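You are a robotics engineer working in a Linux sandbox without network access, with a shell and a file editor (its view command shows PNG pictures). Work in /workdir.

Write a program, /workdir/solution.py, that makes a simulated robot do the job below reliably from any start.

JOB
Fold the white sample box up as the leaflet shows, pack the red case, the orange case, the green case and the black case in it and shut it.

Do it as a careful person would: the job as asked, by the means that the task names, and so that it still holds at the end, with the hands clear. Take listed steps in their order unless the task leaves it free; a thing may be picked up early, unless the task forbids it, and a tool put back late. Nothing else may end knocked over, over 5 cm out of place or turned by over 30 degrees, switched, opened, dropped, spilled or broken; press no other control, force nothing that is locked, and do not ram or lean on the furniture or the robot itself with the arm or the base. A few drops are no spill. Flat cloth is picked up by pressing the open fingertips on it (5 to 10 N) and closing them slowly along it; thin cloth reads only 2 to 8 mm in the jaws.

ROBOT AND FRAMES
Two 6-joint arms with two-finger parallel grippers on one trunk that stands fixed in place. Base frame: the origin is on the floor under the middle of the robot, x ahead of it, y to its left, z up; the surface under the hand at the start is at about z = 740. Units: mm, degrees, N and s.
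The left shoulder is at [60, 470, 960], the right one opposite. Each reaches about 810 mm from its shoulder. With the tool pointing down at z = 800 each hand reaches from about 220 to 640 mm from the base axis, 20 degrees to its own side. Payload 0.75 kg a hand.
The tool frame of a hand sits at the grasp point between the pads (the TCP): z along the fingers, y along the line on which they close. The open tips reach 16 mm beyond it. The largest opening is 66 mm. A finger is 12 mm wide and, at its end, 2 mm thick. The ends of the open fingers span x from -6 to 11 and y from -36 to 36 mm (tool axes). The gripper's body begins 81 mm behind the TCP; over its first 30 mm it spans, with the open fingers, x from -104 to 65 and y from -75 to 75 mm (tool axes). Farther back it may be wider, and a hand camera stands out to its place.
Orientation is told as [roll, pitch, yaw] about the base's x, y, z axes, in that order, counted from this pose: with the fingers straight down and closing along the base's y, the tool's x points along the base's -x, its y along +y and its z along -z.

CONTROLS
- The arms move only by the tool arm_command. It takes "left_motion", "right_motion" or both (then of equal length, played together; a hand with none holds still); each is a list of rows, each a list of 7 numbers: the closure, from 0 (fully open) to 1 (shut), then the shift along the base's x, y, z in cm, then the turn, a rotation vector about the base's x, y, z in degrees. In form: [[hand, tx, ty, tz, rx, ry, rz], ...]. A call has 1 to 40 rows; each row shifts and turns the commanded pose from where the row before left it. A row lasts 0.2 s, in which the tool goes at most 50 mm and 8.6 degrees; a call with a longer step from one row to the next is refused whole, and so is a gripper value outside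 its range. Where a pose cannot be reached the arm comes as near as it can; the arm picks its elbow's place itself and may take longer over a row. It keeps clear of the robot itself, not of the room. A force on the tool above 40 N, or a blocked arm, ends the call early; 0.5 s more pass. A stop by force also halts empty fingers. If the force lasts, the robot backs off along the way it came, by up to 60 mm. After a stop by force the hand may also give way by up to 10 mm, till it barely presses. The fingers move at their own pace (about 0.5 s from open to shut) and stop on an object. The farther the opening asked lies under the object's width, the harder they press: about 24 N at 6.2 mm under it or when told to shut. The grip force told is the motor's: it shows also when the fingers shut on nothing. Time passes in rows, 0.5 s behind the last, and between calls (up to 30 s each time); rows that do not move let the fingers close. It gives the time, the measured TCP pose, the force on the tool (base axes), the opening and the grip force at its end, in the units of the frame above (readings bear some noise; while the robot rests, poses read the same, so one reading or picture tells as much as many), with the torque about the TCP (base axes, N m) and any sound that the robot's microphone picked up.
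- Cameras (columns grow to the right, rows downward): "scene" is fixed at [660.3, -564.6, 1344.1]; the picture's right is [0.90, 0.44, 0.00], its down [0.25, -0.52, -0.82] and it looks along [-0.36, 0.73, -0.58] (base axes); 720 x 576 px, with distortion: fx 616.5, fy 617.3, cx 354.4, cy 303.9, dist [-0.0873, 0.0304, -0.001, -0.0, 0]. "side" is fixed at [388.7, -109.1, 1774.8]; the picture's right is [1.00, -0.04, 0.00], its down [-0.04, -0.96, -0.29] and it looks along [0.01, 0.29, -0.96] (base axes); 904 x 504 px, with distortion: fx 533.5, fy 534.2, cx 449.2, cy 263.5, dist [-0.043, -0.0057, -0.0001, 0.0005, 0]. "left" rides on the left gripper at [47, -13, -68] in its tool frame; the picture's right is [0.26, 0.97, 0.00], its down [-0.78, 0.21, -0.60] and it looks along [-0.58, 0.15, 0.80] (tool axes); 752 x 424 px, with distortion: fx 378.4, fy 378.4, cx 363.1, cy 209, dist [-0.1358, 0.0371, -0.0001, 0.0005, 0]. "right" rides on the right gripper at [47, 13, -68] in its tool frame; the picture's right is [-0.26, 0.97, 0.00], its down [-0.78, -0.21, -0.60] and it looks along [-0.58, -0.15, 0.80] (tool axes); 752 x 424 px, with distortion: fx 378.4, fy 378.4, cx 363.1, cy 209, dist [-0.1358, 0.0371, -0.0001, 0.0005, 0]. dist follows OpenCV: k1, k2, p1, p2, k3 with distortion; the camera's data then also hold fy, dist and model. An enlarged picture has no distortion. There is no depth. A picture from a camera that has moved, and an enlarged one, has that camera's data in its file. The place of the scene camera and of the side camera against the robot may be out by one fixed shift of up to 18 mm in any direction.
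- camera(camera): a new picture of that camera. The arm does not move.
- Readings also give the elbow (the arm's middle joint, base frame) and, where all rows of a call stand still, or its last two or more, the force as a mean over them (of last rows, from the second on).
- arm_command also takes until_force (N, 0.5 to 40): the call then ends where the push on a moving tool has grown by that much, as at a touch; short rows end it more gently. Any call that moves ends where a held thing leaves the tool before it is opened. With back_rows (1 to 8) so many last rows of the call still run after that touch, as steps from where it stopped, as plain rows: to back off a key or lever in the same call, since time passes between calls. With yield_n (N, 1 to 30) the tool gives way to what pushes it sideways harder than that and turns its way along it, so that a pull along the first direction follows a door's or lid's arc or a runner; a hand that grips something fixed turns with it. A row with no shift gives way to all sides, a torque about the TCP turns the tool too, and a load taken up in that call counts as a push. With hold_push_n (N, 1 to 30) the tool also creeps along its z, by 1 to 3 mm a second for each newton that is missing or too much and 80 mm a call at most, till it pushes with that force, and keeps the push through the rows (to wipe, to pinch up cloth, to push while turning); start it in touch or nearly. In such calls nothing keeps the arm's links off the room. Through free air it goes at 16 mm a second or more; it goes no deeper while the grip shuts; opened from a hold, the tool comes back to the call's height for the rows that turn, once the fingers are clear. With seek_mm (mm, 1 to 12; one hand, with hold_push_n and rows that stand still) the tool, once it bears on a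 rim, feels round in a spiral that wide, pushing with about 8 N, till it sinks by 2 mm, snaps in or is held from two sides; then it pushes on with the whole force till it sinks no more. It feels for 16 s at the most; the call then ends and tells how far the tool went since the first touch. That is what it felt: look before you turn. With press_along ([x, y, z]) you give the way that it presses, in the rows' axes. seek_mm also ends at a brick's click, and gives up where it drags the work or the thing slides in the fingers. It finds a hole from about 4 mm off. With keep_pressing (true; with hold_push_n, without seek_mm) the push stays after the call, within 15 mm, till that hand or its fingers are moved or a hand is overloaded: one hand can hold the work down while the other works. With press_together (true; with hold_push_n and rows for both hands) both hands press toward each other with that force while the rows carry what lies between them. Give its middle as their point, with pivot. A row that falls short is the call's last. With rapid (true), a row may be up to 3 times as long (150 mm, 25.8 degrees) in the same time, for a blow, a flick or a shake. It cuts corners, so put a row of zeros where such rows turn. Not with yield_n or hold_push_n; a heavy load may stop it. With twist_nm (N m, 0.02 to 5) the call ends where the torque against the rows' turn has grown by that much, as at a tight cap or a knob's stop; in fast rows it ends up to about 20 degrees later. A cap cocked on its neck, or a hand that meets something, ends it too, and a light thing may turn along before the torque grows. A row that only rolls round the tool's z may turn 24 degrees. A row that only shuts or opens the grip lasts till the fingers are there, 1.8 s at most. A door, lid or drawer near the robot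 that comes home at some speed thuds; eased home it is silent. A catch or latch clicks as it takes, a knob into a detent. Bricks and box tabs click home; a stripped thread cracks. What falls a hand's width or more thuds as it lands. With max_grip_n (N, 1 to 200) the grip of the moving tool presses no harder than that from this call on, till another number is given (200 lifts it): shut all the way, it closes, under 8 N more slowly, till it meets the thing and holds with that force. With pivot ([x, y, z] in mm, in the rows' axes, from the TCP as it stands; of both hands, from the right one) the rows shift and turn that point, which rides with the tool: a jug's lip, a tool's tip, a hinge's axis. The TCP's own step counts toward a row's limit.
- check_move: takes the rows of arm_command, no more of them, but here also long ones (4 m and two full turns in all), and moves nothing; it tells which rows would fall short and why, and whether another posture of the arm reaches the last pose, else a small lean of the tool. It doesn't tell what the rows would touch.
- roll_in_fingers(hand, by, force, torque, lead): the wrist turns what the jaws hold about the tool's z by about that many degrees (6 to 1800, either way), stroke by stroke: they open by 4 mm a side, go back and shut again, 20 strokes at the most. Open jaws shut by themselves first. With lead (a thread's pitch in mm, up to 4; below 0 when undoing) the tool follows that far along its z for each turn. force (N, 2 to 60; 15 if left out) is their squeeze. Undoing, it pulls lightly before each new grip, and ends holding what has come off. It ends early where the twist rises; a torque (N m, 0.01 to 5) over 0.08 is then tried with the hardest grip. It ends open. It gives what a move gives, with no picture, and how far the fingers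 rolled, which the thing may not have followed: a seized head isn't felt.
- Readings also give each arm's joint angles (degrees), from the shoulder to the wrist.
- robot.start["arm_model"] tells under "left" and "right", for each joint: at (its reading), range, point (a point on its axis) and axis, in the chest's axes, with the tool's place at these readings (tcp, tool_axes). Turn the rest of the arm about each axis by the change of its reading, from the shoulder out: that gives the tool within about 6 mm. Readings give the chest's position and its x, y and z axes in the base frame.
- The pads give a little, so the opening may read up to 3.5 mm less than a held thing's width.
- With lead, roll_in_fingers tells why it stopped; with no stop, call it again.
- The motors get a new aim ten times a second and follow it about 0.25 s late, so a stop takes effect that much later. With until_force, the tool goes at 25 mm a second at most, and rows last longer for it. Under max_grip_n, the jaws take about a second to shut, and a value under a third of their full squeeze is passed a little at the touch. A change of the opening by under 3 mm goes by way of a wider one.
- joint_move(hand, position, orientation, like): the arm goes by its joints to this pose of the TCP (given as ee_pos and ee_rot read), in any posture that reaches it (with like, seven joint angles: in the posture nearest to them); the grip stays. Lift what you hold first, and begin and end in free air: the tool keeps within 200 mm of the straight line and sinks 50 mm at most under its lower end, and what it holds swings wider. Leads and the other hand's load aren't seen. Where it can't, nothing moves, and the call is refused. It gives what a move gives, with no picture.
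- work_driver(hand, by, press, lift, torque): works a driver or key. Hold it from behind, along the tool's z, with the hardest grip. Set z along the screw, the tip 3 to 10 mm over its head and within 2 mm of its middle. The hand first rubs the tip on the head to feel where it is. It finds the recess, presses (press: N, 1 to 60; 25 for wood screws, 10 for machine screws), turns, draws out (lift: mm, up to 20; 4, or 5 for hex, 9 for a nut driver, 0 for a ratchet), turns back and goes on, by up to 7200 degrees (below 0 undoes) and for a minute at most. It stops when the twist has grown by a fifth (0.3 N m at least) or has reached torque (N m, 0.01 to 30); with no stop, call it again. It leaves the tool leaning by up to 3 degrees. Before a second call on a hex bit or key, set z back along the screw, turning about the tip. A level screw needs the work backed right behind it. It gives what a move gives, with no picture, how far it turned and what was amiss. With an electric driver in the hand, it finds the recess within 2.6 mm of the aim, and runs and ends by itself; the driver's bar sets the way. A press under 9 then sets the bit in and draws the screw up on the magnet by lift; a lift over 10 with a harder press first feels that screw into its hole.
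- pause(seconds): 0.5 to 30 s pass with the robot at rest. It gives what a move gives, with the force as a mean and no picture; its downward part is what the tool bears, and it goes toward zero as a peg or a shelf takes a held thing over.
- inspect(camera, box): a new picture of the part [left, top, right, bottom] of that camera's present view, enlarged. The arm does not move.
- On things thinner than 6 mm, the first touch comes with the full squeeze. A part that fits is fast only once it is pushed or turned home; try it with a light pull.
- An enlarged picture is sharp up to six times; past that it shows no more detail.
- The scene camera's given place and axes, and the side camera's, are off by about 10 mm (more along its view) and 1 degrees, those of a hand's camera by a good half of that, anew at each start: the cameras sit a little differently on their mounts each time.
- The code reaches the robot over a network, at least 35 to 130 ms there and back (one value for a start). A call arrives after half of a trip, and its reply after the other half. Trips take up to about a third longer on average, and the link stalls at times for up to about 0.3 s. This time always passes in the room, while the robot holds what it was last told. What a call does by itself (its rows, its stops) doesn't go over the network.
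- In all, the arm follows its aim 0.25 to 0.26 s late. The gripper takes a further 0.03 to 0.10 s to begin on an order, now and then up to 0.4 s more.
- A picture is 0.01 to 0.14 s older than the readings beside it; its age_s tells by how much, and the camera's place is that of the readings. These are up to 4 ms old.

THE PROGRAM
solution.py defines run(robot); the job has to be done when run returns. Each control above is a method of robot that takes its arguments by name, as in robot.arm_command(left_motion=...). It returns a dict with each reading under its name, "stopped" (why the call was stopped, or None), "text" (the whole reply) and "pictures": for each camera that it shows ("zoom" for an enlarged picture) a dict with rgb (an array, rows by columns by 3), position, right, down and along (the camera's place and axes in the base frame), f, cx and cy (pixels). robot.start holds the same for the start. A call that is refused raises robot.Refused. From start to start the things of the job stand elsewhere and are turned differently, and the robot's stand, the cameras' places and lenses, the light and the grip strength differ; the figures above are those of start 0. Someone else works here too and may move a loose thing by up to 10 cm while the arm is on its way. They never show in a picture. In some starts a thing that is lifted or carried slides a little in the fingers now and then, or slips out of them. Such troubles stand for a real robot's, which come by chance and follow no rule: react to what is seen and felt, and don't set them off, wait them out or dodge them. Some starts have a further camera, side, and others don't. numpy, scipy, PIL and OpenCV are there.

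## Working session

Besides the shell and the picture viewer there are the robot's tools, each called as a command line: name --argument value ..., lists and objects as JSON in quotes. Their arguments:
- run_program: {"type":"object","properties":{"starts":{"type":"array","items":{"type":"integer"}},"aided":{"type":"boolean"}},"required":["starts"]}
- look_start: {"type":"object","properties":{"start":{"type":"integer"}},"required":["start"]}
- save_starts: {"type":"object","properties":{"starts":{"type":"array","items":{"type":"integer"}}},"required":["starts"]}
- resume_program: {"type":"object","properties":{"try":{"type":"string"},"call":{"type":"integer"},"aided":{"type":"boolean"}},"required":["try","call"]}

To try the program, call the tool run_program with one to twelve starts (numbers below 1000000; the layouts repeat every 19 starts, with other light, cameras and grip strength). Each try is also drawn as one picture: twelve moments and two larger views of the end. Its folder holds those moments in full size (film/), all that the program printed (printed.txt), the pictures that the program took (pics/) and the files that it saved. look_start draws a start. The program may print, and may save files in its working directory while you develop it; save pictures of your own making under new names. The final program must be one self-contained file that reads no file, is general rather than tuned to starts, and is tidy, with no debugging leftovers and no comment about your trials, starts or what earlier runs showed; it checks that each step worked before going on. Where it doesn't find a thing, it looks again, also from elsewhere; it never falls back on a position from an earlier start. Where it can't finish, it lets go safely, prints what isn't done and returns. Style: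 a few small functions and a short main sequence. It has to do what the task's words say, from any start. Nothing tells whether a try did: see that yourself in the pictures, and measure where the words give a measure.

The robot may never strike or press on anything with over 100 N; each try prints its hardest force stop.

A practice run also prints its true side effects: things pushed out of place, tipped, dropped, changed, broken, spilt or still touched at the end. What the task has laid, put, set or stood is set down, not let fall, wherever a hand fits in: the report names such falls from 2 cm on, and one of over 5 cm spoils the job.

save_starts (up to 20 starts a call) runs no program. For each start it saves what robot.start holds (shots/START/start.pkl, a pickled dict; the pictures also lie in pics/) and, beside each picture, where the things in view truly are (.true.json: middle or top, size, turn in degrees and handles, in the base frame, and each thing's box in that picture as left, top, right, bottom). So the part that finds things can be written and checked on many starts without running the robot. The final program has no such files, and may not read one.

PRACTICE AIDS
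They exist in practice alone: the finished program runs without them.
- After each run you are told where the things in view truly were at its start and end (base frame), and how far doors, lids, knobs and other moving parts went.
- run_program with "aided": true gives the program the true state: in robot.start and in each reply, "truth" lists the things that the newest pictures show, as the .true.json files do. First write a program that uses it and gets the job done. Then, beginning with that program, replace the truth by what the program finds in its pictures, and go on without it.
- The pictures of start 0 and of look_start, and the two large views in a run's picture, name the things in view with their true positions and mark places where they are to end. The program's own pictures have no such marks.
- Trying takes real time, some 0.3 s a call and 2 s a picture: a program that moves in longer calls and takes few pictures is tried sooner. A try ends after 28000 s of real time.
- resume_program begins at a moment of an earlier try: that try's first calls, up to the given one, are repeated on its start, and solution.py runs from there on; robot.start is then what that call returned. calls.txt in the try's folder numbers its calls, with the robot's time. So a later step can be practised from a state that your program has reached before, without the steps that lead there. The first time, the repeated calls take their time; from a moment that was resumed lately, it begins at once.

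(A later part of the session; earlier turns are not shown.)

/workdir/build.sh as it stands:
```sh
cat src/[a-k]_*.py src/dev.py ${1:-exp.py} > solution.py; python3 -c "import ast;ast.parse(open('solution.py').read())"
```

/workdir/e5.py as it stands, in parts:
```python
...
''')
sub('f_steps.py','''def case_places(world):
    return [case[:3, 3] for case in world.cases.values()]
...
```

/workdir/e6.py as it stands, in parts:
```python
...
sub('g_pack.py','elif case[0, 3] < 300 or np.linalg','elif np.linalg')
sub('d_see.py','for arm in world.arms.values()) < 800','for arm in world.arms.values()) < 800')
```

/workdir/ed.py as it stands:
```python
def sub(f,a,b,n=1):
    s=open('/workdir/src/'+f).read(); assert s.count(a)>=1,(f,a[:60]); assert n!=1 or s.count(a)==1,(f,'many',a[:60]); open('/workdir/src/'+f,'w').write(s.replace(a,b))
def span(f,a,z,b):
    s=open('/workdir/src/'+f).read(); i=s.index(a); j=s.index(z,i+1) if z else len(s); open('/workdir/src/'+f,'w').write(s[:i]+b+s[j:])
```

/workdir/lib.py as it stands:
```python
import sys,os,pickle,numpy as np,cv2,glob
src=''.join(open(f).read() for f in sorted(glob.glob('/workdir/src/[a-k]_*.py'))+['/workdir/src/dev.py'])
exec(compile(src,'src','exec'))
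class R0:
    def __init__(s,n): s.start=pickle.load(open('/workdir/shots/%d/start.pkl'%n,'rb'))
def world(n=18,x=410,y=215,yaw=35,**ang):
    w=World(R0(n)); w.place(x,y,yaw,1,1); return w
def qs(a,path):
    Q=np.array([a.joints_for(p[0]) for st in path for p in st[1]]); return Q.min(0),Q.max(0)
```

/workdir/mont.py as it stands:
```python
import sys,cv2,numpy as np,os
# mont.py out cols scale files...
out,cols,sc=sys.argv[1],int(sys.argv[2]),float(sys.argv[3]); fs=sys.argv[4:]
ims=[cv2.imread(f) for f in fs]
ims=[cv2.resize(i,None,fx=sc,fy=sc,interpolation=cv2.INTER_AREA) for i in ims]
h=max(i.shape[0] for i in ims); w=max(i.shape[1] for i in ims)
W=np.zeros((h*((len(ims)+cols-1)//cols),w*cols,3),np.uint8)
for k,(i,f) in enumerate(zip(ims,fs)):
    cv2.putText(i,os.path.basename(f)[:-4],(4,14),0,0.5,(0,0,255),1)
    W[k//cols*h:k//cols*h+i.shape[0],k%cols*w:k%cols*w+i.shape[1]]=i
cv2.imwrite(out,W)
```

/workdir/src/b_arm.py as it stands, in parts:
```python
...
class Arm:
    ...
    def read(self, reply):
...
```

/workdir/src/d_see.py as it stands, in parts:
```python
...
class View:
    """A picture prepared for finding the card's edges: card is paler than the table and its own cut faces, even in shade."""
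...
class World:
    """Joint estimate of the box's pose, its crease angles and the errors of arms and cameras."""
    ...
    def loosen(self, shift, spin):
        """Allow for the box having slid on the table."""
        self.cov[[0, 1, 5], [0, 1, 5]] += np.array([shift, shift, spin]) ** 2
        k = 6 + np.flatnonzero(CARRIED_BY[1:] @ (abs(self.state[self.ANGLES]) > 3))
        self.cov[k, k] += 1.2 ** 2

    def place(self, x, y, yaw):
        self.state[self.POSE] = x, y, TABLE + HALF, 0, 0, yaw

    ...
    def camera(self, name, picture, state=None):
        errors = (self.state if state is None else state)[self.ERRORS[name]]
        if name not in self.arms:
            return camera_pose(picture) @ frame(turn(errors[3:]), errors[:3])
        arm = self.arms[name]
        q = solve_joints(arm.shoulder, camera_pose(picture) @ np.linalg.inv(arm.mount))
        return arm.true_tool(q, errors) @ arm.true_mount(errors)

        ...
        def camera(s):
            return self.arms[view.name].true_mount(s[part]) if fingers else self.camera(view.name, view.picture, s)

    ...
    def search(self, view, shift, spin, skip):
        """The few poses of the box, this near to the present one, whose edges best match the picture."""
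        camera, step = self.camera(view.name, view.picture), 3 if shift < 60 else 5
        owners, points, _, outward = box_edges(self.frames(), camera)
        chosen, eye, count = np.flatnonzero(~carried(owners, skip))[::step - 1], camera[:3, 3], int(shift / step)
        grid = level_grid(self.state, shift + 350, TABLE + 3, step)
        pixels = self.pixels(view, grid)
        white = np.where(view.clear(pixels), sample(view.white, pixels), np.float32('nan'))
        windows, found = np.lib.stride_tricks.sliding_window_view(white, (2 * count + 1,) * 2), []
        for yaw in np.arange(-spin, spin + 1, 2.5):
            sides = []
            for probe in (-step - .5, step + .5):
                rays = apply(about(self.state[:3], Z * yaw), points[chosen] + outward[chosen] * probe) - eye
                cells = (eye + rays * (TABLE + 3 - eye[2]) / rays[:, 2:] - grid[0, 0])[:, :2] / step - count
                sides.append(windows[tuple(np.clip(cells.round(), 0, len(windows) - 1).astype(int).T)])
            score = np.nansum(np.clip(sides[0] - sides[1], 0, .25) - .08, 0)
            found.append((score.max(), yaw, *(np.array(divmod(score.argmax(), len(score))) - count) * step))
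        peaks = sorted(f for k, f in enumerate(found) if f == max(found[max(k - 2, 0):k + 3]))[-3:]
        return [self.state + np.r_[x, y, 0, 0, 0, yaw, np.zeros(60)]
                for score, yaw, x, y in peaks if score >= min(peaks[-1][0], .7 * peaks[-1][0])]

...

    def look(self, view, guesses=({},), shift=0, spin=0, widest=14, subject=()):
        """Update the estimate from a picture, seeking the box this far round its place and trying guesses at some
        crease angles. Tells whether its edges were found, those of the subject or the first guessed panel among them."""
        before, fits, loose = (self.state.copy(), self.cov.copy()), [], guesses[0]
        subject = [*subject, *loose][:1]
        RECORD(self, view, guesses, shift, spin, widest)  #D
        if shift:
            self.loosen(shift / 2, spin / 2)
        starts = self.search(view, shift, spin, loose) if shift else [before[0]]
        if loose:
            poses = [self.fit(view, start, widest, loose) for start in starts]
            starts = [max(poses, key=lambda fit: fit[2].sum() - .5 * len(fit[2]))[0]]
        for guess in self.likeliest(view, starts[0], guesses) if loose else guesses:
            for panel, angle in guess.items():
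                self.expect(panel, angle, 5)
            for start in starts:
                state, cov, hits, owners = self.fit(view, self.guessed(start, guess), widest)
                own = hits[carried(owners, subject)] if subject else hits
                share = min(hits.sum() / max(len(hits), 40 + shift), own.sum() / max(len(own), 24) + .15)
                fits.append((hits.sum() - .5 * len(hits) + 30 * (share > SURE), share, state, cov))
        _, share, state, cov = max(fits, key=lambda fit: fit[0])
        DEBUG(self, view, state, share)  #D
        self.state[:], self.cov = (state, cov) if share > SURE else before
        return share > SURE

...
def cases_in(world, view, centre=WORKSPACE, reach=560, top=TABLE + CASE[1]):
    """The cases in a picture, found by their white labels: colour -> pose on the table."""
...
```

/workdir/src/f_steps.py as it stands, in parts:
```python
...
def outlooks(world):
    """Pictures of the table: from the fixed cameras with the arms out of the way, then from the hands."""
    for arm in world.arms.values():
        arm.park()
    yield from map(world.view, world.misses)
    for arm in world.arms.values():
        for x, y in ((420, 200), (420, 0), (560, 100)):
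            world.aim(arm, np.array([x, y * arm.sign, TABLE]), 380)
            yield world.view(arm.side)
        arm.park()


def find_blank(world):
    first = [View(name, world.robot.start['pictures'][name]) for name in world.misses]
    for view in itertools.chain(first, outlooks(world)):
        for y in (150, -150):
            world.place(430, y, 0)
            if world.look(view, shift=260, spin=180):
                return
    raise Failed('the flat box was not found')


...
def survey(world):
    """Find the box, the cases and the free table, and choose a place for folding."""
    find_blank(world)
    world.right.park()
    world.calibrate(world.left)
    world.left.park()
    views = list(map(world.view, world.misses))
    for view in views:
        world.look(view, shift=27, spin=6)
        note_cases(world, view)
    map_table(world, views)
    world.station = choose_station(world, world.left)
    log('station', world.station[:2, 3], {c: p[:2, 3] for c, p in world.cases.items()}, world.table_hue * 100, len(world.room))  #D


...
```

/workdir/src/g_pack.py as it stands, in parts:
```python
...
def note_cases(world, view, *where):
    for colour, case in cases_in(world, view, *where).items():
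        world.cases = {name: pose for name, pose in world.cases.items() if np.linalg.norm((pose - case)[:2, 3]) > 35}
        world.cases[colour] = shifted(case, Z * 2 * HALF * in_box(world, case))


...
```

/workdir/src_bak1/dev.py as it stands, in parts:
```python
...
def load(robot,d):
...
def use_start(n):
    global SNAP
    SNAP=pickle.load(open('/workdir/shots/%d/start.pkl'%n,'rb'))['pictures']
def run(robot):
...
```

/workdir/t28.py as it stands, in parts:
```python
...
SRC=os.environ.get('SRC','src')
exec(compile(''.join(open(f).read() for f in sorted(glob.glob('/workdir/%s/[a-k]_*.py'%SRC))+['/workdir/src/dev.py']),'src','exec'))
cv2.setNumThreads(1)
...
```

View /workdir/v/m.png

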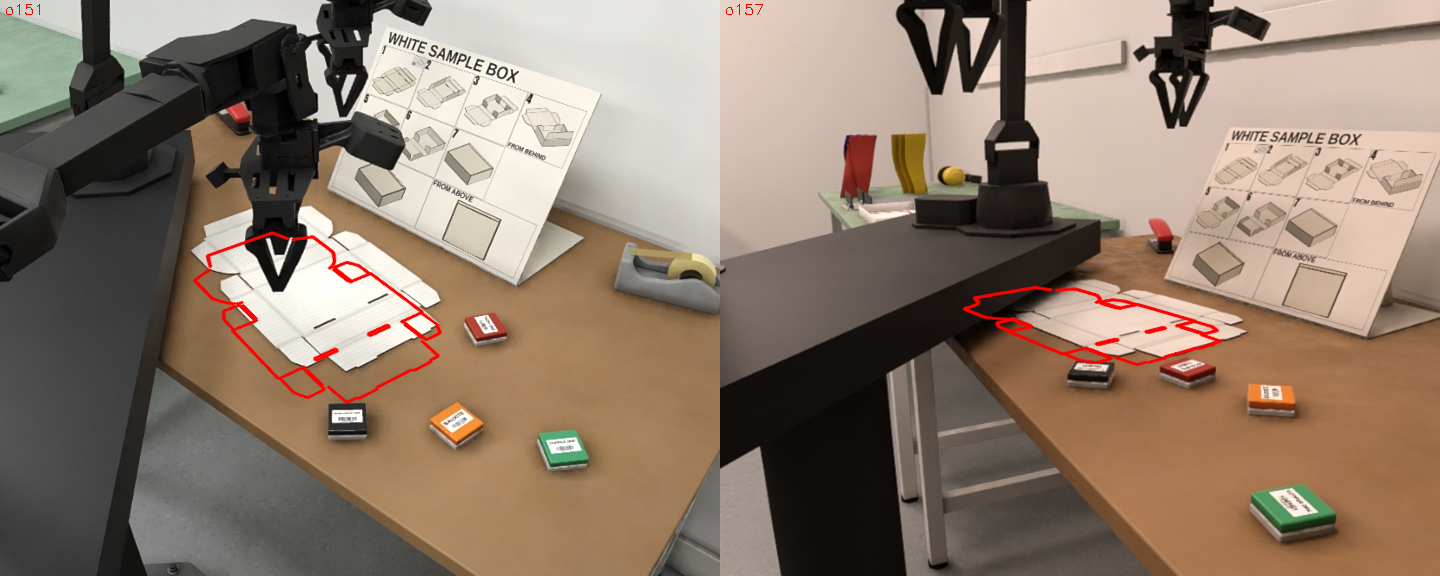

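```bash
cd /workdir && export OMP_NUM_THREADS=1 OPENBLAS_NUM_THREADS=1; cp -r src src_bak15; python3 - <<'E'
from ed import *
sub('d_see.py',"""            for probe in (-step - .5, step + .5):
""","""            for probe in np.array([-1, 1]) * (10 if shift > 230 else step + .5):
""")
sub('d_see.py',"""    def look(self, view, guesses=({},), shift=0, spin=0, widest=14, subject=()):
        \"\"\"Update the estimate from a picture, seeking the box this far round its place and trying guesses at some
        crease angles. Tells whether its edges were found, those of the subject or the first guessed panel among them.\"\"\"""",
"""    def look(self, view, guesses=({},), shift=0, spin=0, widest=14, subject=(), moved=True):
        \"\"\"Update the estimate from a picture, seeking the box this far round its place and trying guesses at some
        crease angles. Unless the box may have moved, an offset is put down to the camera. Tells whether the box's
        edges were found, those of the subject or the first guessed panel among them.\"\"\"""")
sub('d_see.py',"""        if shift:
            self.loosen""","""        if shift and moved:
            self.loosen""")
sub('f_steps.py',"if world.look(view, shift=260, spin=180):","if world.look(view, shift=260, spin=180, widest=30):")
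sub('f_steps.py',"""    for view in views:
        world.look(view, shift=27, spin=6)
        note_cases(world, view)
""","""    for view in views:
        world.misses[view.name] = 2 * (not any(world.look(view, shift=shift, spin=6, widest=30, moved=False) for shift in (45, 240)))
    for view in sorted(views, key=lambda view: -world.misses[view.name]):
        note_cases(world, view)
""")
sub('f_steps.py',"    yield from map(world.view, world.misses)\n","    yield from map(world.view, reversed(world.misses))\n")
E
cat > t50.py <<'E'
from lib import *
import json,time,lib
from multiprocessing import Pool
cv2.setNumThreads(1)
def job(n):
    out=[]
    for name in ('scene','side'):
        w=World(R0(n))
        if name not in w.misses: continue
        v=View(name,w.robot.start['pictures'][name]); T=json.load(open('shots/%d/pics/000_%s.true.json'%(n,name)))
        T=T if isinstance(T,list) else T['things']
        b=[t for t in T if t['name']=='white sample box'][0]
        for y in (150,-150):
            w.place(430,y,0); ok=w.look(v,shift=260,spin=180,widest=30)
            if ok: break
        s='%s %s %.2f %s'%(name,ok,lib.LASTLOOK[2],(w.state[:2]-b['centre'][:2]).round())
        w=World(R0(n)); w.place(*b['centre'][:2],b['yaw']); w.loosen(3,1)
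        k=next((sh for sh in (45,240) if w.look(v,shift=sh,spin=6,widest=30,moved=False)),False)
        C=cases_in(w,v); tc=[np.array(t['centre'][:2]) for t in T if t['name']=='case']
        out.append(s+' reg %s %.2f cases %d/%d %s'%(k,lib.LASTLOOK[2],len(C),len(tc),[int(min(np.linalg.norm(p[:2,3]-c) for c in tc)) for p in C.values()]))
    return n,out
N=sorted(int(x) for x in os.listdir('shots')) if len(sys.argv)<2 else list(map(int,sys.argv[1:]))
for n,o in Pool(2).map(job,N,1):
    if n>150 or any('False' in x for x in o): print(n,*o,sep=' | ')
E
time timeout 500 python3 t50.py
```

```text
151 | scene False 0.13 [  26. -364.] reg 45 0.92 cases 4/4 [2, 2, 3, 3] | side True 0.93 [ 4. 10.] reg 45 0.93 cases 2/4 [1, 2]
152 | scene True 0.92 [-21.  -2.] reg 45 0.92 cases 4/4 [1, 1, 2, 1] | side True 0.91 [ -7. -13.] reg 45 0.90 cases 3/4 [1, 2, 0]
153 | scene True 0.93 [9. 6.] reg 45 0.93 cases 4/4 [1, 1, 1, 2] | side True 0.81 [ 4. -4.] reg 45 0.81 cases 4/4 [1, 1, 1, 2]
154 | scene True 0.92 [ -9. -12.] reg 45 0.92 cases 4/4 [6, 4, 6, 6] | side True 0.93 [-4. -6.] reg 45 0.93 cases 4/4 [1, 0, 1, 1]
155 | scene True 0.91 [ 2. -1.] reg 45 0.92 cases 4/4 [2, 2, 1, 3] | side True 0.85 [6. 6.] reg 45 0.86 cases 4/4 [2, 2, 1, 2]
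156 | scene True 0.92 [-12.  16.] reg 45 0.92 cases 4/4 [2, 2, 2, 2] | side True 0.91 [-5.  9.] reg 45 0.92 cases 4/4 [2, 1, 1, 1]
157 | scene False 0.16 [ 104. -433.] reg 45 0.84 cases 4/4 [2, 2, 2, 3] | side True 0.91 [  3. -16.] reg 45 0.91 cases 4/4 [0, 0, 0, 0]
158 | scene True 0.93 [-11.  18.] reg 45 0.93 cases 4/4 [1, 1, 1, 1] | side True 0.79 [-1.  9.] reg 45 0.78 cases 4/4 [1, 1, 1, 0]
159 | scene True 0.92 [-4.  2.] reg 45 0.92 cases 4/4 [1, 1, 1, 1] | side True 0.92 [  4. -16.] reg 45 0.92 cases 2/4 [1, 1]
160 | scene True 0.84 [ 5. -3.] reg 45 0.84 cases 4/4 [2, 2, 2, 1] | side True 0.74 [-19.  -9.] reg 45 0.74 cases 4/4 [1, 1, 1, 1]
161 | scene True 0.90 [29. 13.] reg 45 0.91 cases 4/4 [1, 1, 1, 0] | side True 0.91 [12. -5.] reg 45 0.91 cases 4/4 [0, 1, 1, 0]
162 | scene True 0.87 [ -1. -18.] reg 45 0.87 cases 4/4 [2, 3, 4, 3] | side True 0.92 [-10. -12.] reg 45 0.92 cases 4/4 [1, 1, 2, 2]
163 | scene True 0.91 [-7. 16.] reg 45 0.91 cases 4/4 [3, 3, 2, 2] | side True 0.92 [ 3. 14.] reg 45 0.92 cases 3/4 [1, 1, 1]
164 | scene True 0.91 [-11. -22.] reg 45 0.91 cases 4/4 [2, 1, 1, 1] | side True 0.83 [ -3. -17.] reg 45 0.83 cases 4/4 [1, 1, 0, 1]
165 | scene True 0.92 [13.  7.] reg 45 0.92 cases 4/4 [2, 3, 2, 2] | side True 0.78 [ 6. 11.] reg 45 0.78 cases 4/4 [1, 1, 1, 1]
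166 | scene True 0.93 [ 7. -9.] reg 45 0.93 cases 4/4 [2, 3, 3, 2] | side True 0.75 [ -1. -10.] reg 45 0.75 cases 4/4 [2, 3, 3, 2]
167 | scene True 0.82 [11. -3.] reg 45 0.82 cases 3/4 [4, 5, 5] | side True 0.85 [ 3. -6.] reg 45 0.85 cases 4/4 [1, 1, 2, 3]
168 | scene True 0.92 [-9.  6.] reg 45 0.92 cases 4/4 [1, 2, 3, 0] | side True 0.91 [ 5. -1.] reg 45 0.92 cases 3/4 [0, 4, 1]
169 | scene True 0.93 [11. -7.] reg 45 0.93 cases 3/4 [0, 1, 1] | side True 0.91 [ 12. -10.] reg 45 0.92 cases 4/4 [1, 2, 3, 3]
170 | scene True 0.92 [-21. -17.] reg 45 0.92 cases 4/4 [2, 2, 3, 3] | side True 0.93 [-10.  -3.] reg 45 0.93 cases 4/4 [3, 3, 4, 3]
real	1m49.278s
user	3m22.474s
sys	0m9.087s
```

```bash
cd /workdir && export OMP_NUM_THREADS=1 OPENBLAS_NUM_THREADS=1; cat > t51.py <<'E'
import sys,os,pickle,numpy as np,cv2,glob,json
src=''.join(open(f).read() for f in sorted(glob.glob('/workdir/src/[a-k]_*.py'))+['/workdir/src/dev.py']).replace("        peaks = sorted(f for k","        globals()['FOUND']=found; globals()['WH']=white\n        peaks = sorted(f for k")
exec(src)
class R0:
    def __init__(s,n): s.start=pickle.load(open('/workdir/shots/%d/start.pkl'%n,'rb'))
for n in (151,157,156):
    name='scene'; w=World(R0(n)); v=View(name,w.robot.start['pictures'][name])
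    w.place(430,150,0); w.loosen(130,90); S=w.search(v,260,180,{}); print([s[[0,1,5]] for s in S]); print(np.array(sorted(FOUND)[-8:]))
    cv2.imwrite('v/o%d.png'%n,np.nan_to_num(WH*180).clip(0,255).astype('u1'))
E
timeout 200 python3 t51.py; python3 mont.py v/m.png 3 2 v/o151.png v/o157.png v/o156.png
```

```text
[array([ 170. ,  -60. , -132.5])]
[[   1.4 -127.5 -260.  -220. ]
 [   1.6   40.  -215.  -260. ]
 [   1.6   35.   -20.   130. ]
 [   1.6   32.5  -25.   135. ]
 [   1.7   30.   -20.   135. ]
 [   2.2 -130.  -260.  -220. ]
 [   2.3 -135.  -260.  -210. ]
 [   2.5 -132.5 -260.  -210. ]]
[array([ 190. , -100. , -132.5])]
[[   0.6   55.   -75.   200. ]
 [   0.7  147.5  -60.   150. ]
 [   0.7   57.5  -70.   200. ]
 [   1.  -120.  -165.   260. ]
 [   1.1 -117.5 -165.   255. ]
 [   1.2 -130.  -245.  -255. ]
 [   1.4 -135.  -245.  -245. ]
 [   1.6 -132.5 -240.  -250. ]]
[array([355., 125.,  35.])]
[[   4.8 -140.  -145.    65. ]
 [   5.4 -145.  -150.    60. ]
 [   5.4 -142.5 -150.    60. ]
 [   7.6   30.   -80.   -25. ]
 [   8.5   40.   -80.   -25. ]
 [  11.4   37.5  -80.   -25. ]
 [  11.8   32.5  -80.   -25. ]
 [  12.2   35.   -75.   -25. ]]
```

View /workdir/v/m.png

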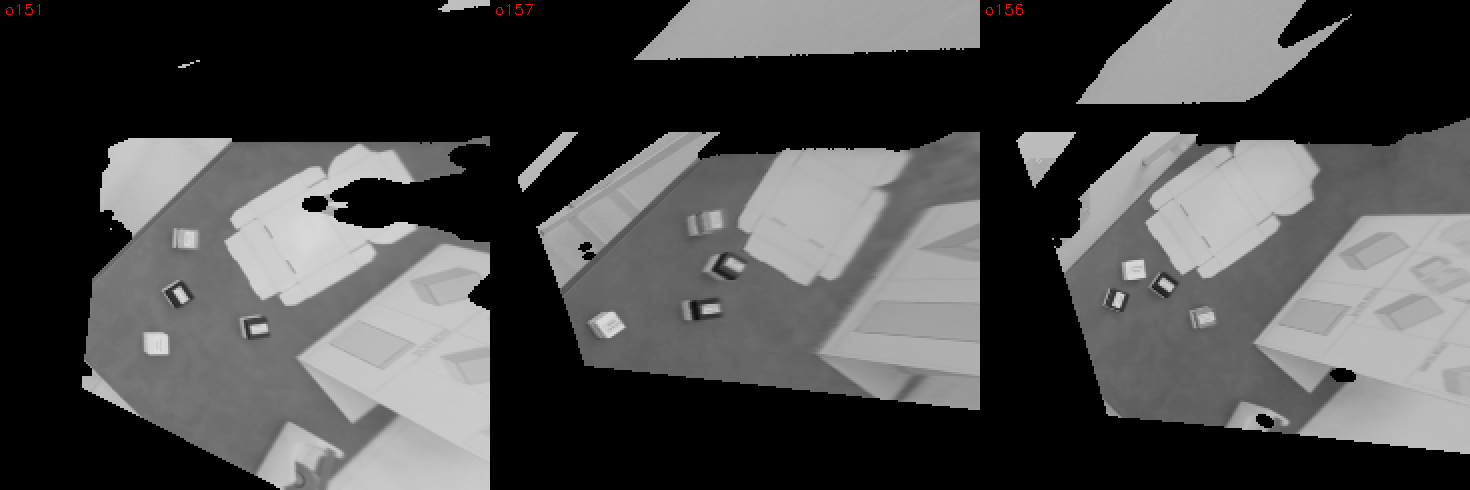

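```bash
cd /workdir && export OMP_NUM_THREADS=1 OPENBLAS_NUM_THREADS=1; python3 - <<'E'
from ed import *
sub('d_see.py',"""            for probe in np.array([-1, 1]) * (10 if shift > 230 else step + .5):
""","""            for probe in (-play, play):
""")
sub('d_see.py',"""        for yaw in np.arange(-spin, spin + 1, 2.5):
            sides = []""","""        play, faint = (8, .03) if shift > 230 else (step + .5, .08)
        for yaw in np.arange(-spin, spin + 1, 2.5):
            sides = []""")
sub('d_see.py',"0, .25) - .08, 0)","0, .25) - faint, 0)")
E
sed -i "s/if n>150 or any/if n in (151,157) or any/" t50.py; time timeout 500 python3 t50.py; sh build.sh; G='ERR|FAIL|END' python3 mock.py 18 | tail -5
```

```text
151 | scene True 0.92 [-6.  5.] reg 45 0.92 cases 4/4 [2, 2, 3, 3] | side True 0.93 [ 4. 10.] reg 45 0.93 cases 2/4 [1, 2]
157 | scene True 0.84 [ 37. -24.] reg 45 0.84 cases 4/4 [2, 2, 2, 3] | side True 0.91 [  3. -16.] reg 45 0.91 cases 4/4 [0, 0, 0, 0]
[20 20s] ERR se) for shift in (45, 240)))                                        ~~~^^^^^^^^^^^^^^^^^^^^^^^^^^^^^^^^^^^^^^^^^^^^^^^^^^^^^^^^^^^^^^^^^^^^^^^^^^^^^^^^^^^^^^   File "solution.py", line 1224, in <genexpr>     world.misses[view.name] = 2 * (not any(world.look(view, shift=shift, spin=6, wi
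real	2m11.658s
user	4m3.532s
sys	0m9.791s
```

```bash
cd /workdir && cat src/a_geo.py src/b_arm.py
```

```text
import contextlib
import functools
import itertools
import re

import cv2
import numpy as np
from scipy.optimize import linear_sum_assignment

X, Y, Z = np.eye(3)
DOWN = np.diag([-1., 1., -1.])


# ---------------------------------------------------------------- geometry
def turn(vector):
    """Rotation matrix of a rotation vector in degrees."""
    return cv2.Rodrigues(np.radians(np.asarray(vector, float)))[0]


def turn_of(rotation):
    """Rotation vector in degrees of a rotation matrix."""
    return np.degrees(cv2.Rodrigues(np.ascontiguousarray(rotation))[0].ravel())


def frame(rotation=np.eye(3), origin=(0, 0, 0)):
    out = np.eye(4)
    out[:3, :3], out[:3, 3] = rotation, origin
    return out


def apply(pose, points):
    return np.asarray(points, float) @ pose[:3, :3].T + pose[:3, 3]


def about(point, vector):
    """Rigid turn by a rotation vector about a point."""
    rotation = turn(vector)
    return frame(rotation, point - rotation @ point)


def shifted(pose, shift):
    return frame(pose[:3, :3], pose[:3, 3] + shift)


def gap(a, b):
    """Shift and turn that lead from pose a to pose b."""
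    return np.r_[b[:3, 3] - a[:3, 3], turn_of(b[:3, :3] @ a[:3, :3].T)]


def advance(pose, step):
    return frame(turn(step[3:]) @ pose[:3, :3], pose[:3, 3] + step[:3])


def unit(v):
    return v / (np.linalg.norm(v, axis=-1, keepdims=True) + 1e-12)


def wrap(angle):
    return (angle + 180) % 360 - 180


def sin(angle):
    return np.sin(np.radians(angle))


def cos(angle):
    return np.cos(np.radians(angle))


def heading(v):
    return np.degrees(np.arctan2(v[1], v[0]))


def hand_pose(point, along, across):
    """Hand at a point, its fingers pointing along one direction and closing along another."""
    z = unit(np.asarray(along, float))
    y = unit(across - z * (z @ across))
    return frame(np.array([np.cross(y, z), y, z]).T, point)


# ---------------------------------------------------------------- arms
UPPER, FORE, HAND, KINK = 305.94, 300., 200., 11.31
OPEN = 66.
TABLE = 740.
CLEAR = TABLE + 95                          # fingertips this high pass over every fold of the open box
TIP = frame(origin=(2.7, 0, 16.5))          # middle of the fingertips' edges in the tool frame
LOW = np.array([-170, -95, 22, -168, 8, -168])
HIGH = np.array([170, 69, 170, 168, 121, 168])
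SOFTNESS = np.array([.5, .17, .19, 1.5, .7, 1.5])      # degrees per N m
BEAM = np.array([(-200, -600, 870), (200, 600, 912)])  # corners of the trunk's cross-beam
HULL = np.array([point for block in (                   # points on fingers, rail, motor, camera and wrist
    [(-14, 12), (-25, 25), (-60, -40)], [(-25, 20), (-75, 75), (-127, -85)], [(-107, -25), (-32, 32), (-160, -97)],
    [(25, 68), (-35, 35), (-115, -72)], [(-35, 35), (-35, 35), (-240, -127)])
    for point in itertools.product(*(np.linspace(*span, 4) for span in block))])
ARM_SIGMA = np.r_[.7, 1, 1, 2.5, 2.5, 2.5, .1, .2, 3, 3, 3, 7, 7, 12, .6, .6, .6]


def links(shoulder, q):
    """Joint points, joint axes and tool pose of an arm at joint angles q."""
    waist = turn(Z * q[0])
    fore = waist @ turn(Y * (q[1] + q[2]))
    rolled = fore @ turn(Z * q[3])
    tool = rolled @ turn(Y * q[4]) @ turn(Z * q[5])
    elbow = shoulder + UPPER * waist @ [sin(q[1] + KINK), 0, cos(q[1] + KINK)]
    wrist = elbow + FORE * fore[:, 2]
    points = np.array([shoulder, shoulder, elbow, wrist, wrist, wrist])
    axes = np.array([Z, waist[:, 1], waist[:, 1], fore[:, 2], rolled[:, 1], tool[:, 2]])
    return points, axes, frame(tool, wrist + HAND * tool[:, 2])


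def solve_joints(shoulder, tool):
    """Joint angles for a tool pose; beyond its reach the arm comes out straight."""
    w = tool[:3, 3] - HAND * tool[:3, 2] - shoulder
    d = np.clip(np.linalg.norm(w), 50, UPPER + FORE - .01)
    slope = heading([w[2], np.hypot(w[0], w[1])])
    upper = slope - np.degrees(np.arccos((UPPER ** 2 + d * d - FORE ** 2) / (2 * UPPER * d)))
    fore = slope + np.degrees(np.arccos((FORE ** 2 + d * d - UPPER ** 2) / (2 * FORE * d)))
    m = (turn(Z * heading(w)) @ turn(Y * fore)).T @ tool[:3, :3]
    return np.array([heading(w), upper - KINK, fore - upper + KINK, heading(m[:, 2]),
                     np.degrees(np.arccos(np.clip(m[2, 2], -1, 1))), heading([-m[2, 0], m[2, 1]])])


def weight_torques(q):
    """Rough torque of the arm's own weight about each joint."""
    points, axes, tool = links(np.zeros(3), q)
    masses = np.array([points[2], points[3], apply(tool, [-15, 0, -110])])
    carried = np.array([[0, 0, 0], [.9, .5, .8], [0, .5, .8], [0, 0, .8], [0, 0, .8], [0, 0, .8]])
    lever = carried @ masses - carried.sum(1)[:, None] * points
    return np.einsum('ij,ij->i', axes, np.cross(lever, -Z)) / 100


def giving(shoulder, q, force):
    """How far each joint gives way when the fingertips push with this force."""
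    points, axes, tool = links(shoulder, q)
    return SOFTNESS * (np.cross(axes, apply(tool, TIP[:3, 3]) - points) @ force) / 1000


def beam_gap(tip):
    """How far the hand stays from the trunk's beam at this fingertip pose."""
    hull = apply(tip, HULL)
    return np.linalg.norm(hull - np.clip(hull, *BEAM), axis=1).min()


class Failed(Exception):
    """A step of the job did not work."""


class Listener:
    """The robot's controls, noting when its microphone picks up a click."""

    def __init__(self, robot):
        self.robot, self.start, self.Refused, self.clicked = robot, robot.start, robot.Refused, False

    def __getattr__(self, control):
        def call(**arguments):
            reply = getattr(self.robot, control)(**arguments)
            self.clicked |= bool(re.search('heard:.*click', reply['text']))
            return reply

        return call


class Arm:
    """One arm: its calibrated fingertip pose, and moves that allow for sag and friction."""

    def __init__(self, robot, side, errors):
        self.robot, self.side, self.errors = robot, side, errors
        self.sign = 1 if side == 'left' else -1
        self.shoulder = np.array([60., 470. * self.sign, 960.])
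        self.servo = np.array([[0, 0, .25, 0], [0, .2, .4, .1], [0, .15, .3, .08],
                               [0, .9, .35, 0], [0, .25, .35, 0], [0, .8, .35, 0]])
        self.servo_cov = np.array([np.diag([.3, g, .15, h]) ** 2 for g, h in
                                   [(0, 0), (.07, .03), (.1, .04), (.4, .1), (.3, .1), (.8, .1)]])
        self.read(robot.start)
        self.mount = np.linalg.inv(self.reading) @ camera_pose(robot.start['pictures'][side])
        self.way, self.grip, self.partner, self.clear = np.zeros(6), OPEN, None, CLEAR
        self.resync()

    def read(self, reply):
        roll, pitch, yaw = reply[self.side + '_ee_rot']
        rotation = turn(Z * yaw) @ turn(Y * pitch) @ turn(X * roll) @ DOWN
        self.reading = frame(rotation, reply[self.side + '_ee_pos'])
        self.q = solve_joints(self.shoulder, self.reading)
        self.joints, self.width = list(reply[self.side + '_joint angles']), reply[self.side + '_gripper_width']
        self.squeeze = reply[self.side + '_gripper_force']
        self.force = np.array(reply[self.side + '_contact_force'])

    def wait(self, seconds):
        self.robot.pause(seconds=seconds)

    def resync(self):
        """Take the arm's aim to be the one that would hold it where it is."""
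        self.way, self.goal, self.push, self.adrift = np.zeros(6), self.q, np.zeros(3), True
        self.aim = links(self.shoulder, self.q - self.lag(self.q, self.way))[2]

    def reset_aim(self):
        """A stop leaves the aim only roughly known; in free air, set it anew."""
        m = self.aim[:3, :3] @ DOWN
        angles = [heading(m[2, :0:-1]), -np.degrees(np.arcsin(m[2, 0])), heading(m[:, 0])]
        with contextlib.suppress(self.robot.Refused):
            self.read(self.robot.joint_move(hand=self.side, position=self.aim[:3, 3].tolist(),
                                            orientation=list(map(float, angles)), like=self.joints))
            self.adrift = False

    def true_tool(self, q, errors=None):
        e = self.errors if errors is None else errors
        bent = q + e[:6] + np.r_[0, e[6:8], 0, 0, 0] * weight_torques(q)
        return shifted(links(self.shoulder, bent)[2], e[8:11])

    def true_mount(self, errors=None):
        e = self.errors if errors is None else errors
        return self.mount @ frame(turn(e[14:17]), e[11:14])

    @property
    def tip(self):
        return self.true_tool(self.q) @ TIP

    def joints_for(self, tip):
        e = self.errors
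        q = solve_joints(self.shoulder, shifted(tip @ np.linalg.inv(TIP), -e[8:11])) - e[:6]
        return q - np.r_[0, e[6:8], 0, 0, 0] * weight_torques(q)

    def slack(self, tip):
        """How far in degrees the joints stay from their limits at this fingertip pose."""
        q = self.joints_for(tip)
        return min((q - LOW).min(), (HIGH - q).min())

    def ease(self, tips):
        """How well these fingertip poses keep off the joints' limits, full stretch, the trunk and the table.
        Below zero they do not."""
        def margins(tip):
            stretch = np.linalg.norm(apply(tip, -Z * (HAND + TIP[2, 3])) - self.shoulder)
            return self.slack(tip), (598 - stretch) / 4, beam_gap(tip) / 3 - 5, (apply(tip, HULL)[:, 2].min() - TABLE - 8) / 2

        leaps = abs(np.diff([self.joints_for(tip) for tip in tips], axis=0)).max(initial=0)
        return min(np.min([margins(tip) for tip in tips]), 180 - leaps)

    def viewing(self, pose, point, distance):
        """The pose, shifted so that the hand's camera sees a point from this far, just beyond the fingertips."""
        camera = pose @ np.linalg.inv(TIP) @ self.true_mount()
        pose = shifted(pose, point - camera[:3, 3] - distance * unit(camera[:3, 2] - .25 * camera[:3, 1]))
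        return shifted(pose, Z * max(self.clear - pose[2, 3], 0))

    def lag_terms(self, q, way):
        load = weight_torques(q)
        return np.c_[np.ones(6), load, -way, -way * abs(load)]

    def lag(self, q, way):
        """How far each joint stays off its aim after moving the given way."""
        return (self.lag_terms(q, way) * self.servo).sum(1)

    def learn(self, moved):
        seen = wrap(self.q - solve_joints(self.shoulder, self.aim)) - self.lag(self.q, self.way)
        for j, h in enumerate(self.lag_terms(self.q, self.way)):
            if moved[j] and abs(seen[j]) < 2.5 and not self.adrift:
                cov = self.servo_cov[j] + np.diag([.08, 0, .03, 0]) ** 2
                gain = cov @ h / (h @ cov @ h + .15 ** 2)
                self.servo[j] += gain * seen[j]
                self.servo_cov[j] = cov - np.outer(gain, h @ cov)

    def rows_for(self, path, grips, pushes):
        """Command rows that carry the joints along a path, and the point of the path that each row aims at."""
        rows, aims, last = [], [], self.goal.copy()
        for k, (q, grip, push) in enumerate(zip(path, grips, pushes)):
            moving = abs(q - last) > .12
            self.way = np.where(moving, np.sign(q - last), self.way)
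            last, give = np.where(moving, q, last), giving(self.shoulder, q, push)
            self.way[1:3] = np.where(abs(give) > .15, np.sign(give), self.way)[1:3]
            rows += self.rows_to(q - self.lag(q, self.way) + give, grip)
            aims += [k] * (len(rows) - len(aims))
        self.goal, self.push = path[-1], pushes[-1]
        return rows, aims

    def rows_to(self, joints, grip):
        aim = links(self.shoulder, joints)[2]
        step, self.aim = gap(self.aim, aim), aim
        self.grip = grip
        count = int(max(np.linalg.norm(step[:3]) / 49, np.linalg.norm(step[3:]) / 8.4)) + 1
        row = np.r_[np.clip(1 - grip / OPEN, 0, 1), step[:3] / 10 / count, step[3:] / count]
        return [row.tolist()] * count

    def send(self, rows, **options):
        """Play the rows; gives the row at which something left the fingers, if it did."""
        for first in range(0, len(rows), 40):
            reply = self.robot.arm_command(**{self.side + '_motion': rows[first:first + 40]}, **options)
            self.read(reply)
            stop = reply['stopped']
            if stop:
                for arm in (self, self.partner):
                    arm.read(reply)
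                    arm.resync()
                if 'left the tool' not in stop:
                    raise Failed(f'the {self.side} arm was {stop}')
                row = re.search(r'row (\d+)', stop)
                return first + int(row[1]) - 1 if row else min(first + 40, len(rows)) - 1

    def follow(self, tips, grip=None, speed=100., push=(0, 0, 0), free=True, **options):
        """Lead the fingertips through poses along straight lines, at about this many mm a second."""
        widths = np.broadcast_to(self.grip if grip is None else grip, len(tips))
        path, grips, pushes, force = [], [], [], self.push
        pose, width = self.true_tool(self.goal) @ TIP, self.grip if np.ndim(grip) else widths[0]
        for tip, end_width, end_force in zip(tips, widths, np.broadcast_to(push, (len(tips), 3))):
            step = gap(pose, tip)
            count = int(np.ceil(max(np.linalg.norm(step[:3]), 4 * np.linalg.norm(step[3:]), .1,
                                    np.linalg.norm(end_force - force), abs(end_width - width)) / (speed * .2)))
            for share in np.arange(1, count + 1) / count:
                path.append(self.joints_for(advance(pose, step * share)))
                grips.append(width + (end_width - width) * share)
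                pushes.append(force + (end_force - force) * share)
            pose, width, force = tip, end_width, end_force
        self.run(path, grips, pushes, free and not np.any(pushes), **options)

    def run(self, path, grips, pushes, free, **options):
        end, path, before = self.true_tool(path[-1]) @ TIP, list(np.clip(path, LOW - 4, HIGH + [4, .5, 4, 4, 4, 4])), self.q
        if self.slack(end) < -4 and end[2, 3] < CLEAR - 5:
            raise Failed(f'the {self.side} arm cannot reach that far')
        rows, aims = self.rows_for(path, grips, pushes)
        row = self.send(rows, **options)
        if row is not None:
            rest = max(aims[row], 1) if len(path) > 1 else 0
            self.run(path[rest:], grips[rest:], pushes[rest:], False, **options)
        elif free:
            self.adrift |= np.linalg.norm(gap(self.tip, self.true_tool(self.goal) @ TIP)[:3]) > 7.5
            recent = path[-1] - ([before] + path)[max(len(path) - 4, 0)]
            self.learn((recent * self.way > .4) & ((self.q - before) * self.way > .3))

    def swing(self, tip, grip=None, clear=None):
        """Go to a pose through free air: up over the box, across with all joints turning evenly, and down."""
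        def above(pose):
            return self.joints_for(shifted(pose, Z * max(clear - pose[2, 3], 0) * far))

        here, clear = self.true_tool(self.goal) @ TIP, clear or self.clear
        far = np.linalg.norm(gap(here, tip) * [1, 1, 0, 1, 1, 1]) > 22
        stops, path, grips = [self.goal, above(here), above(tip), self.joints_for(tip)], [], []
        for leg, (start, end) in enumerate(zip(stops, stops[1:])):
            travel = gap(links(self.shoulder, start)[2], links(self.shoulder, end)[2])
            count = np.ceil(max(np.linalg.norm(travel[:3]) / 36, abs(end - start).max() / 10,
                                np.linalg.norm(travel[3:]) / 7.2, .1 * (leg == 1)) - .01)
            for share in np.arange(1, count + 1) / count:
                q = start + (end - start) * share
                pose = self.true_tool(q) @ TIP
                path.append(above(pose) if leg == 1 and pose[2, 3] < clear - 3 else q)
                grips.append(self.grip if grip is None or leg == 0 else grip)
        self.run(path, grips, np.zeros((len(path), 3)), True)
        if self.adrift:
            log('  adrift', self.side, gap(self.tip, tip))  #D
            self.reset_aim()
            log('  reset', gap(self.tip, tip))  #D
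        if np.linalg.norm(gap(self.tip, self.true_tool(self.goal) @ TIP)[:3]) > 55 and self.ease([tip]) > 0:
            self.resync()
            raise Failed(f'the {self.side} arm was held up on its way')

    def settle(self, tip, within=1.2, tries=4):
        """Correct what friction left over until the fingertips are at the pose."""
        goal = self.joints_for(tip)
        for _ in range(tries):
            left = gap(self.tip, tip)
            if np.linalg.norm(left[:3]) < within and np.linalg.norm(left[3:]) < 1.5:
                break
            short, aim = goal - self.q, solve_joints(self.shoulder, self.aim)
            moving = abs(short) > [.06, .07, .07, .2, .15, .4]
            way = np.where(moving, np.sign(short), self.way)
            reverse = self.lag(goal, self.way) - self.lag(goal, way)
            self.way, before = way, self.q
            self.send(self.rows_to(aim + short * moving + .8 * reverse, self.grip))
            self.learn((self.q - before) * way > .3)
        self.goal = goal if abs(goal - self.q).max() < .5 else self.q

    def go(self, tip, grip=None, speed=120., within=1.2):
        self.follow([tip], grip, speed)
        self.settle(tip, within)

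    def retreat(self, by=16):
        """Open the fingers by this much where they are and rise."""
        for _ in range(3):
            with contextlib.suppress(Failed):
                eased = shifted(self.tip, Z * (1 + 9 * abs(self.tip[2, 1])))
                self.follow([eased] * 2, [self.width, min(self.width + by, OPEN)], free=False, max_grip_n=200)
                return self.follow([shifted(self.tip, Z * max(CLEAR - self.tip[2, 3], 5))], free=False)

    def park(self):
        pose = hand_pose((320, 420 * self.sign, 950), -Z, Y)
        if np.linalg.norm(gap(self.tip, pose)) > 30:
            self.swing(pose, OPEN)
```

```bash
cd /workdir && export OMP_NUM_THREADS=1 OPENBLAS_NUM_THREADS=1; grep -n "look" mock.py | head; sed -i 's/subject=()/subject=(),moved=True/' mock.py; G='ERR|FAIL|END' python3 mock.py 18 | tail -5 & G='ERR|FAIL|END' python3 mock.py 1 | tail -5; wait
```

```text
36:W=G['World']; look0=W.look; cases0=G['cases_in']; cnt={}
37:def look(s,view,guesses=({},),shift=0,spin=0,widest=14,subject=()):
38:    if shift>200: return look0(s,view,guesses,shift,spin,widest)
48:W.look=look; W.track=G['_track']; TR={}
Not done: could not shut the lid (the lid does not stay shut), so the later steps are left undone too.
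[656 1193s] STEP FAILED the lid does not stay shut
[661 1199s] END
Not done: could not shut the lid (the lid does not stay shut), so the later steps are left undone too.
[713 1270s] STEP FAILED the lid does not stay shut
[718 1276s] END
```

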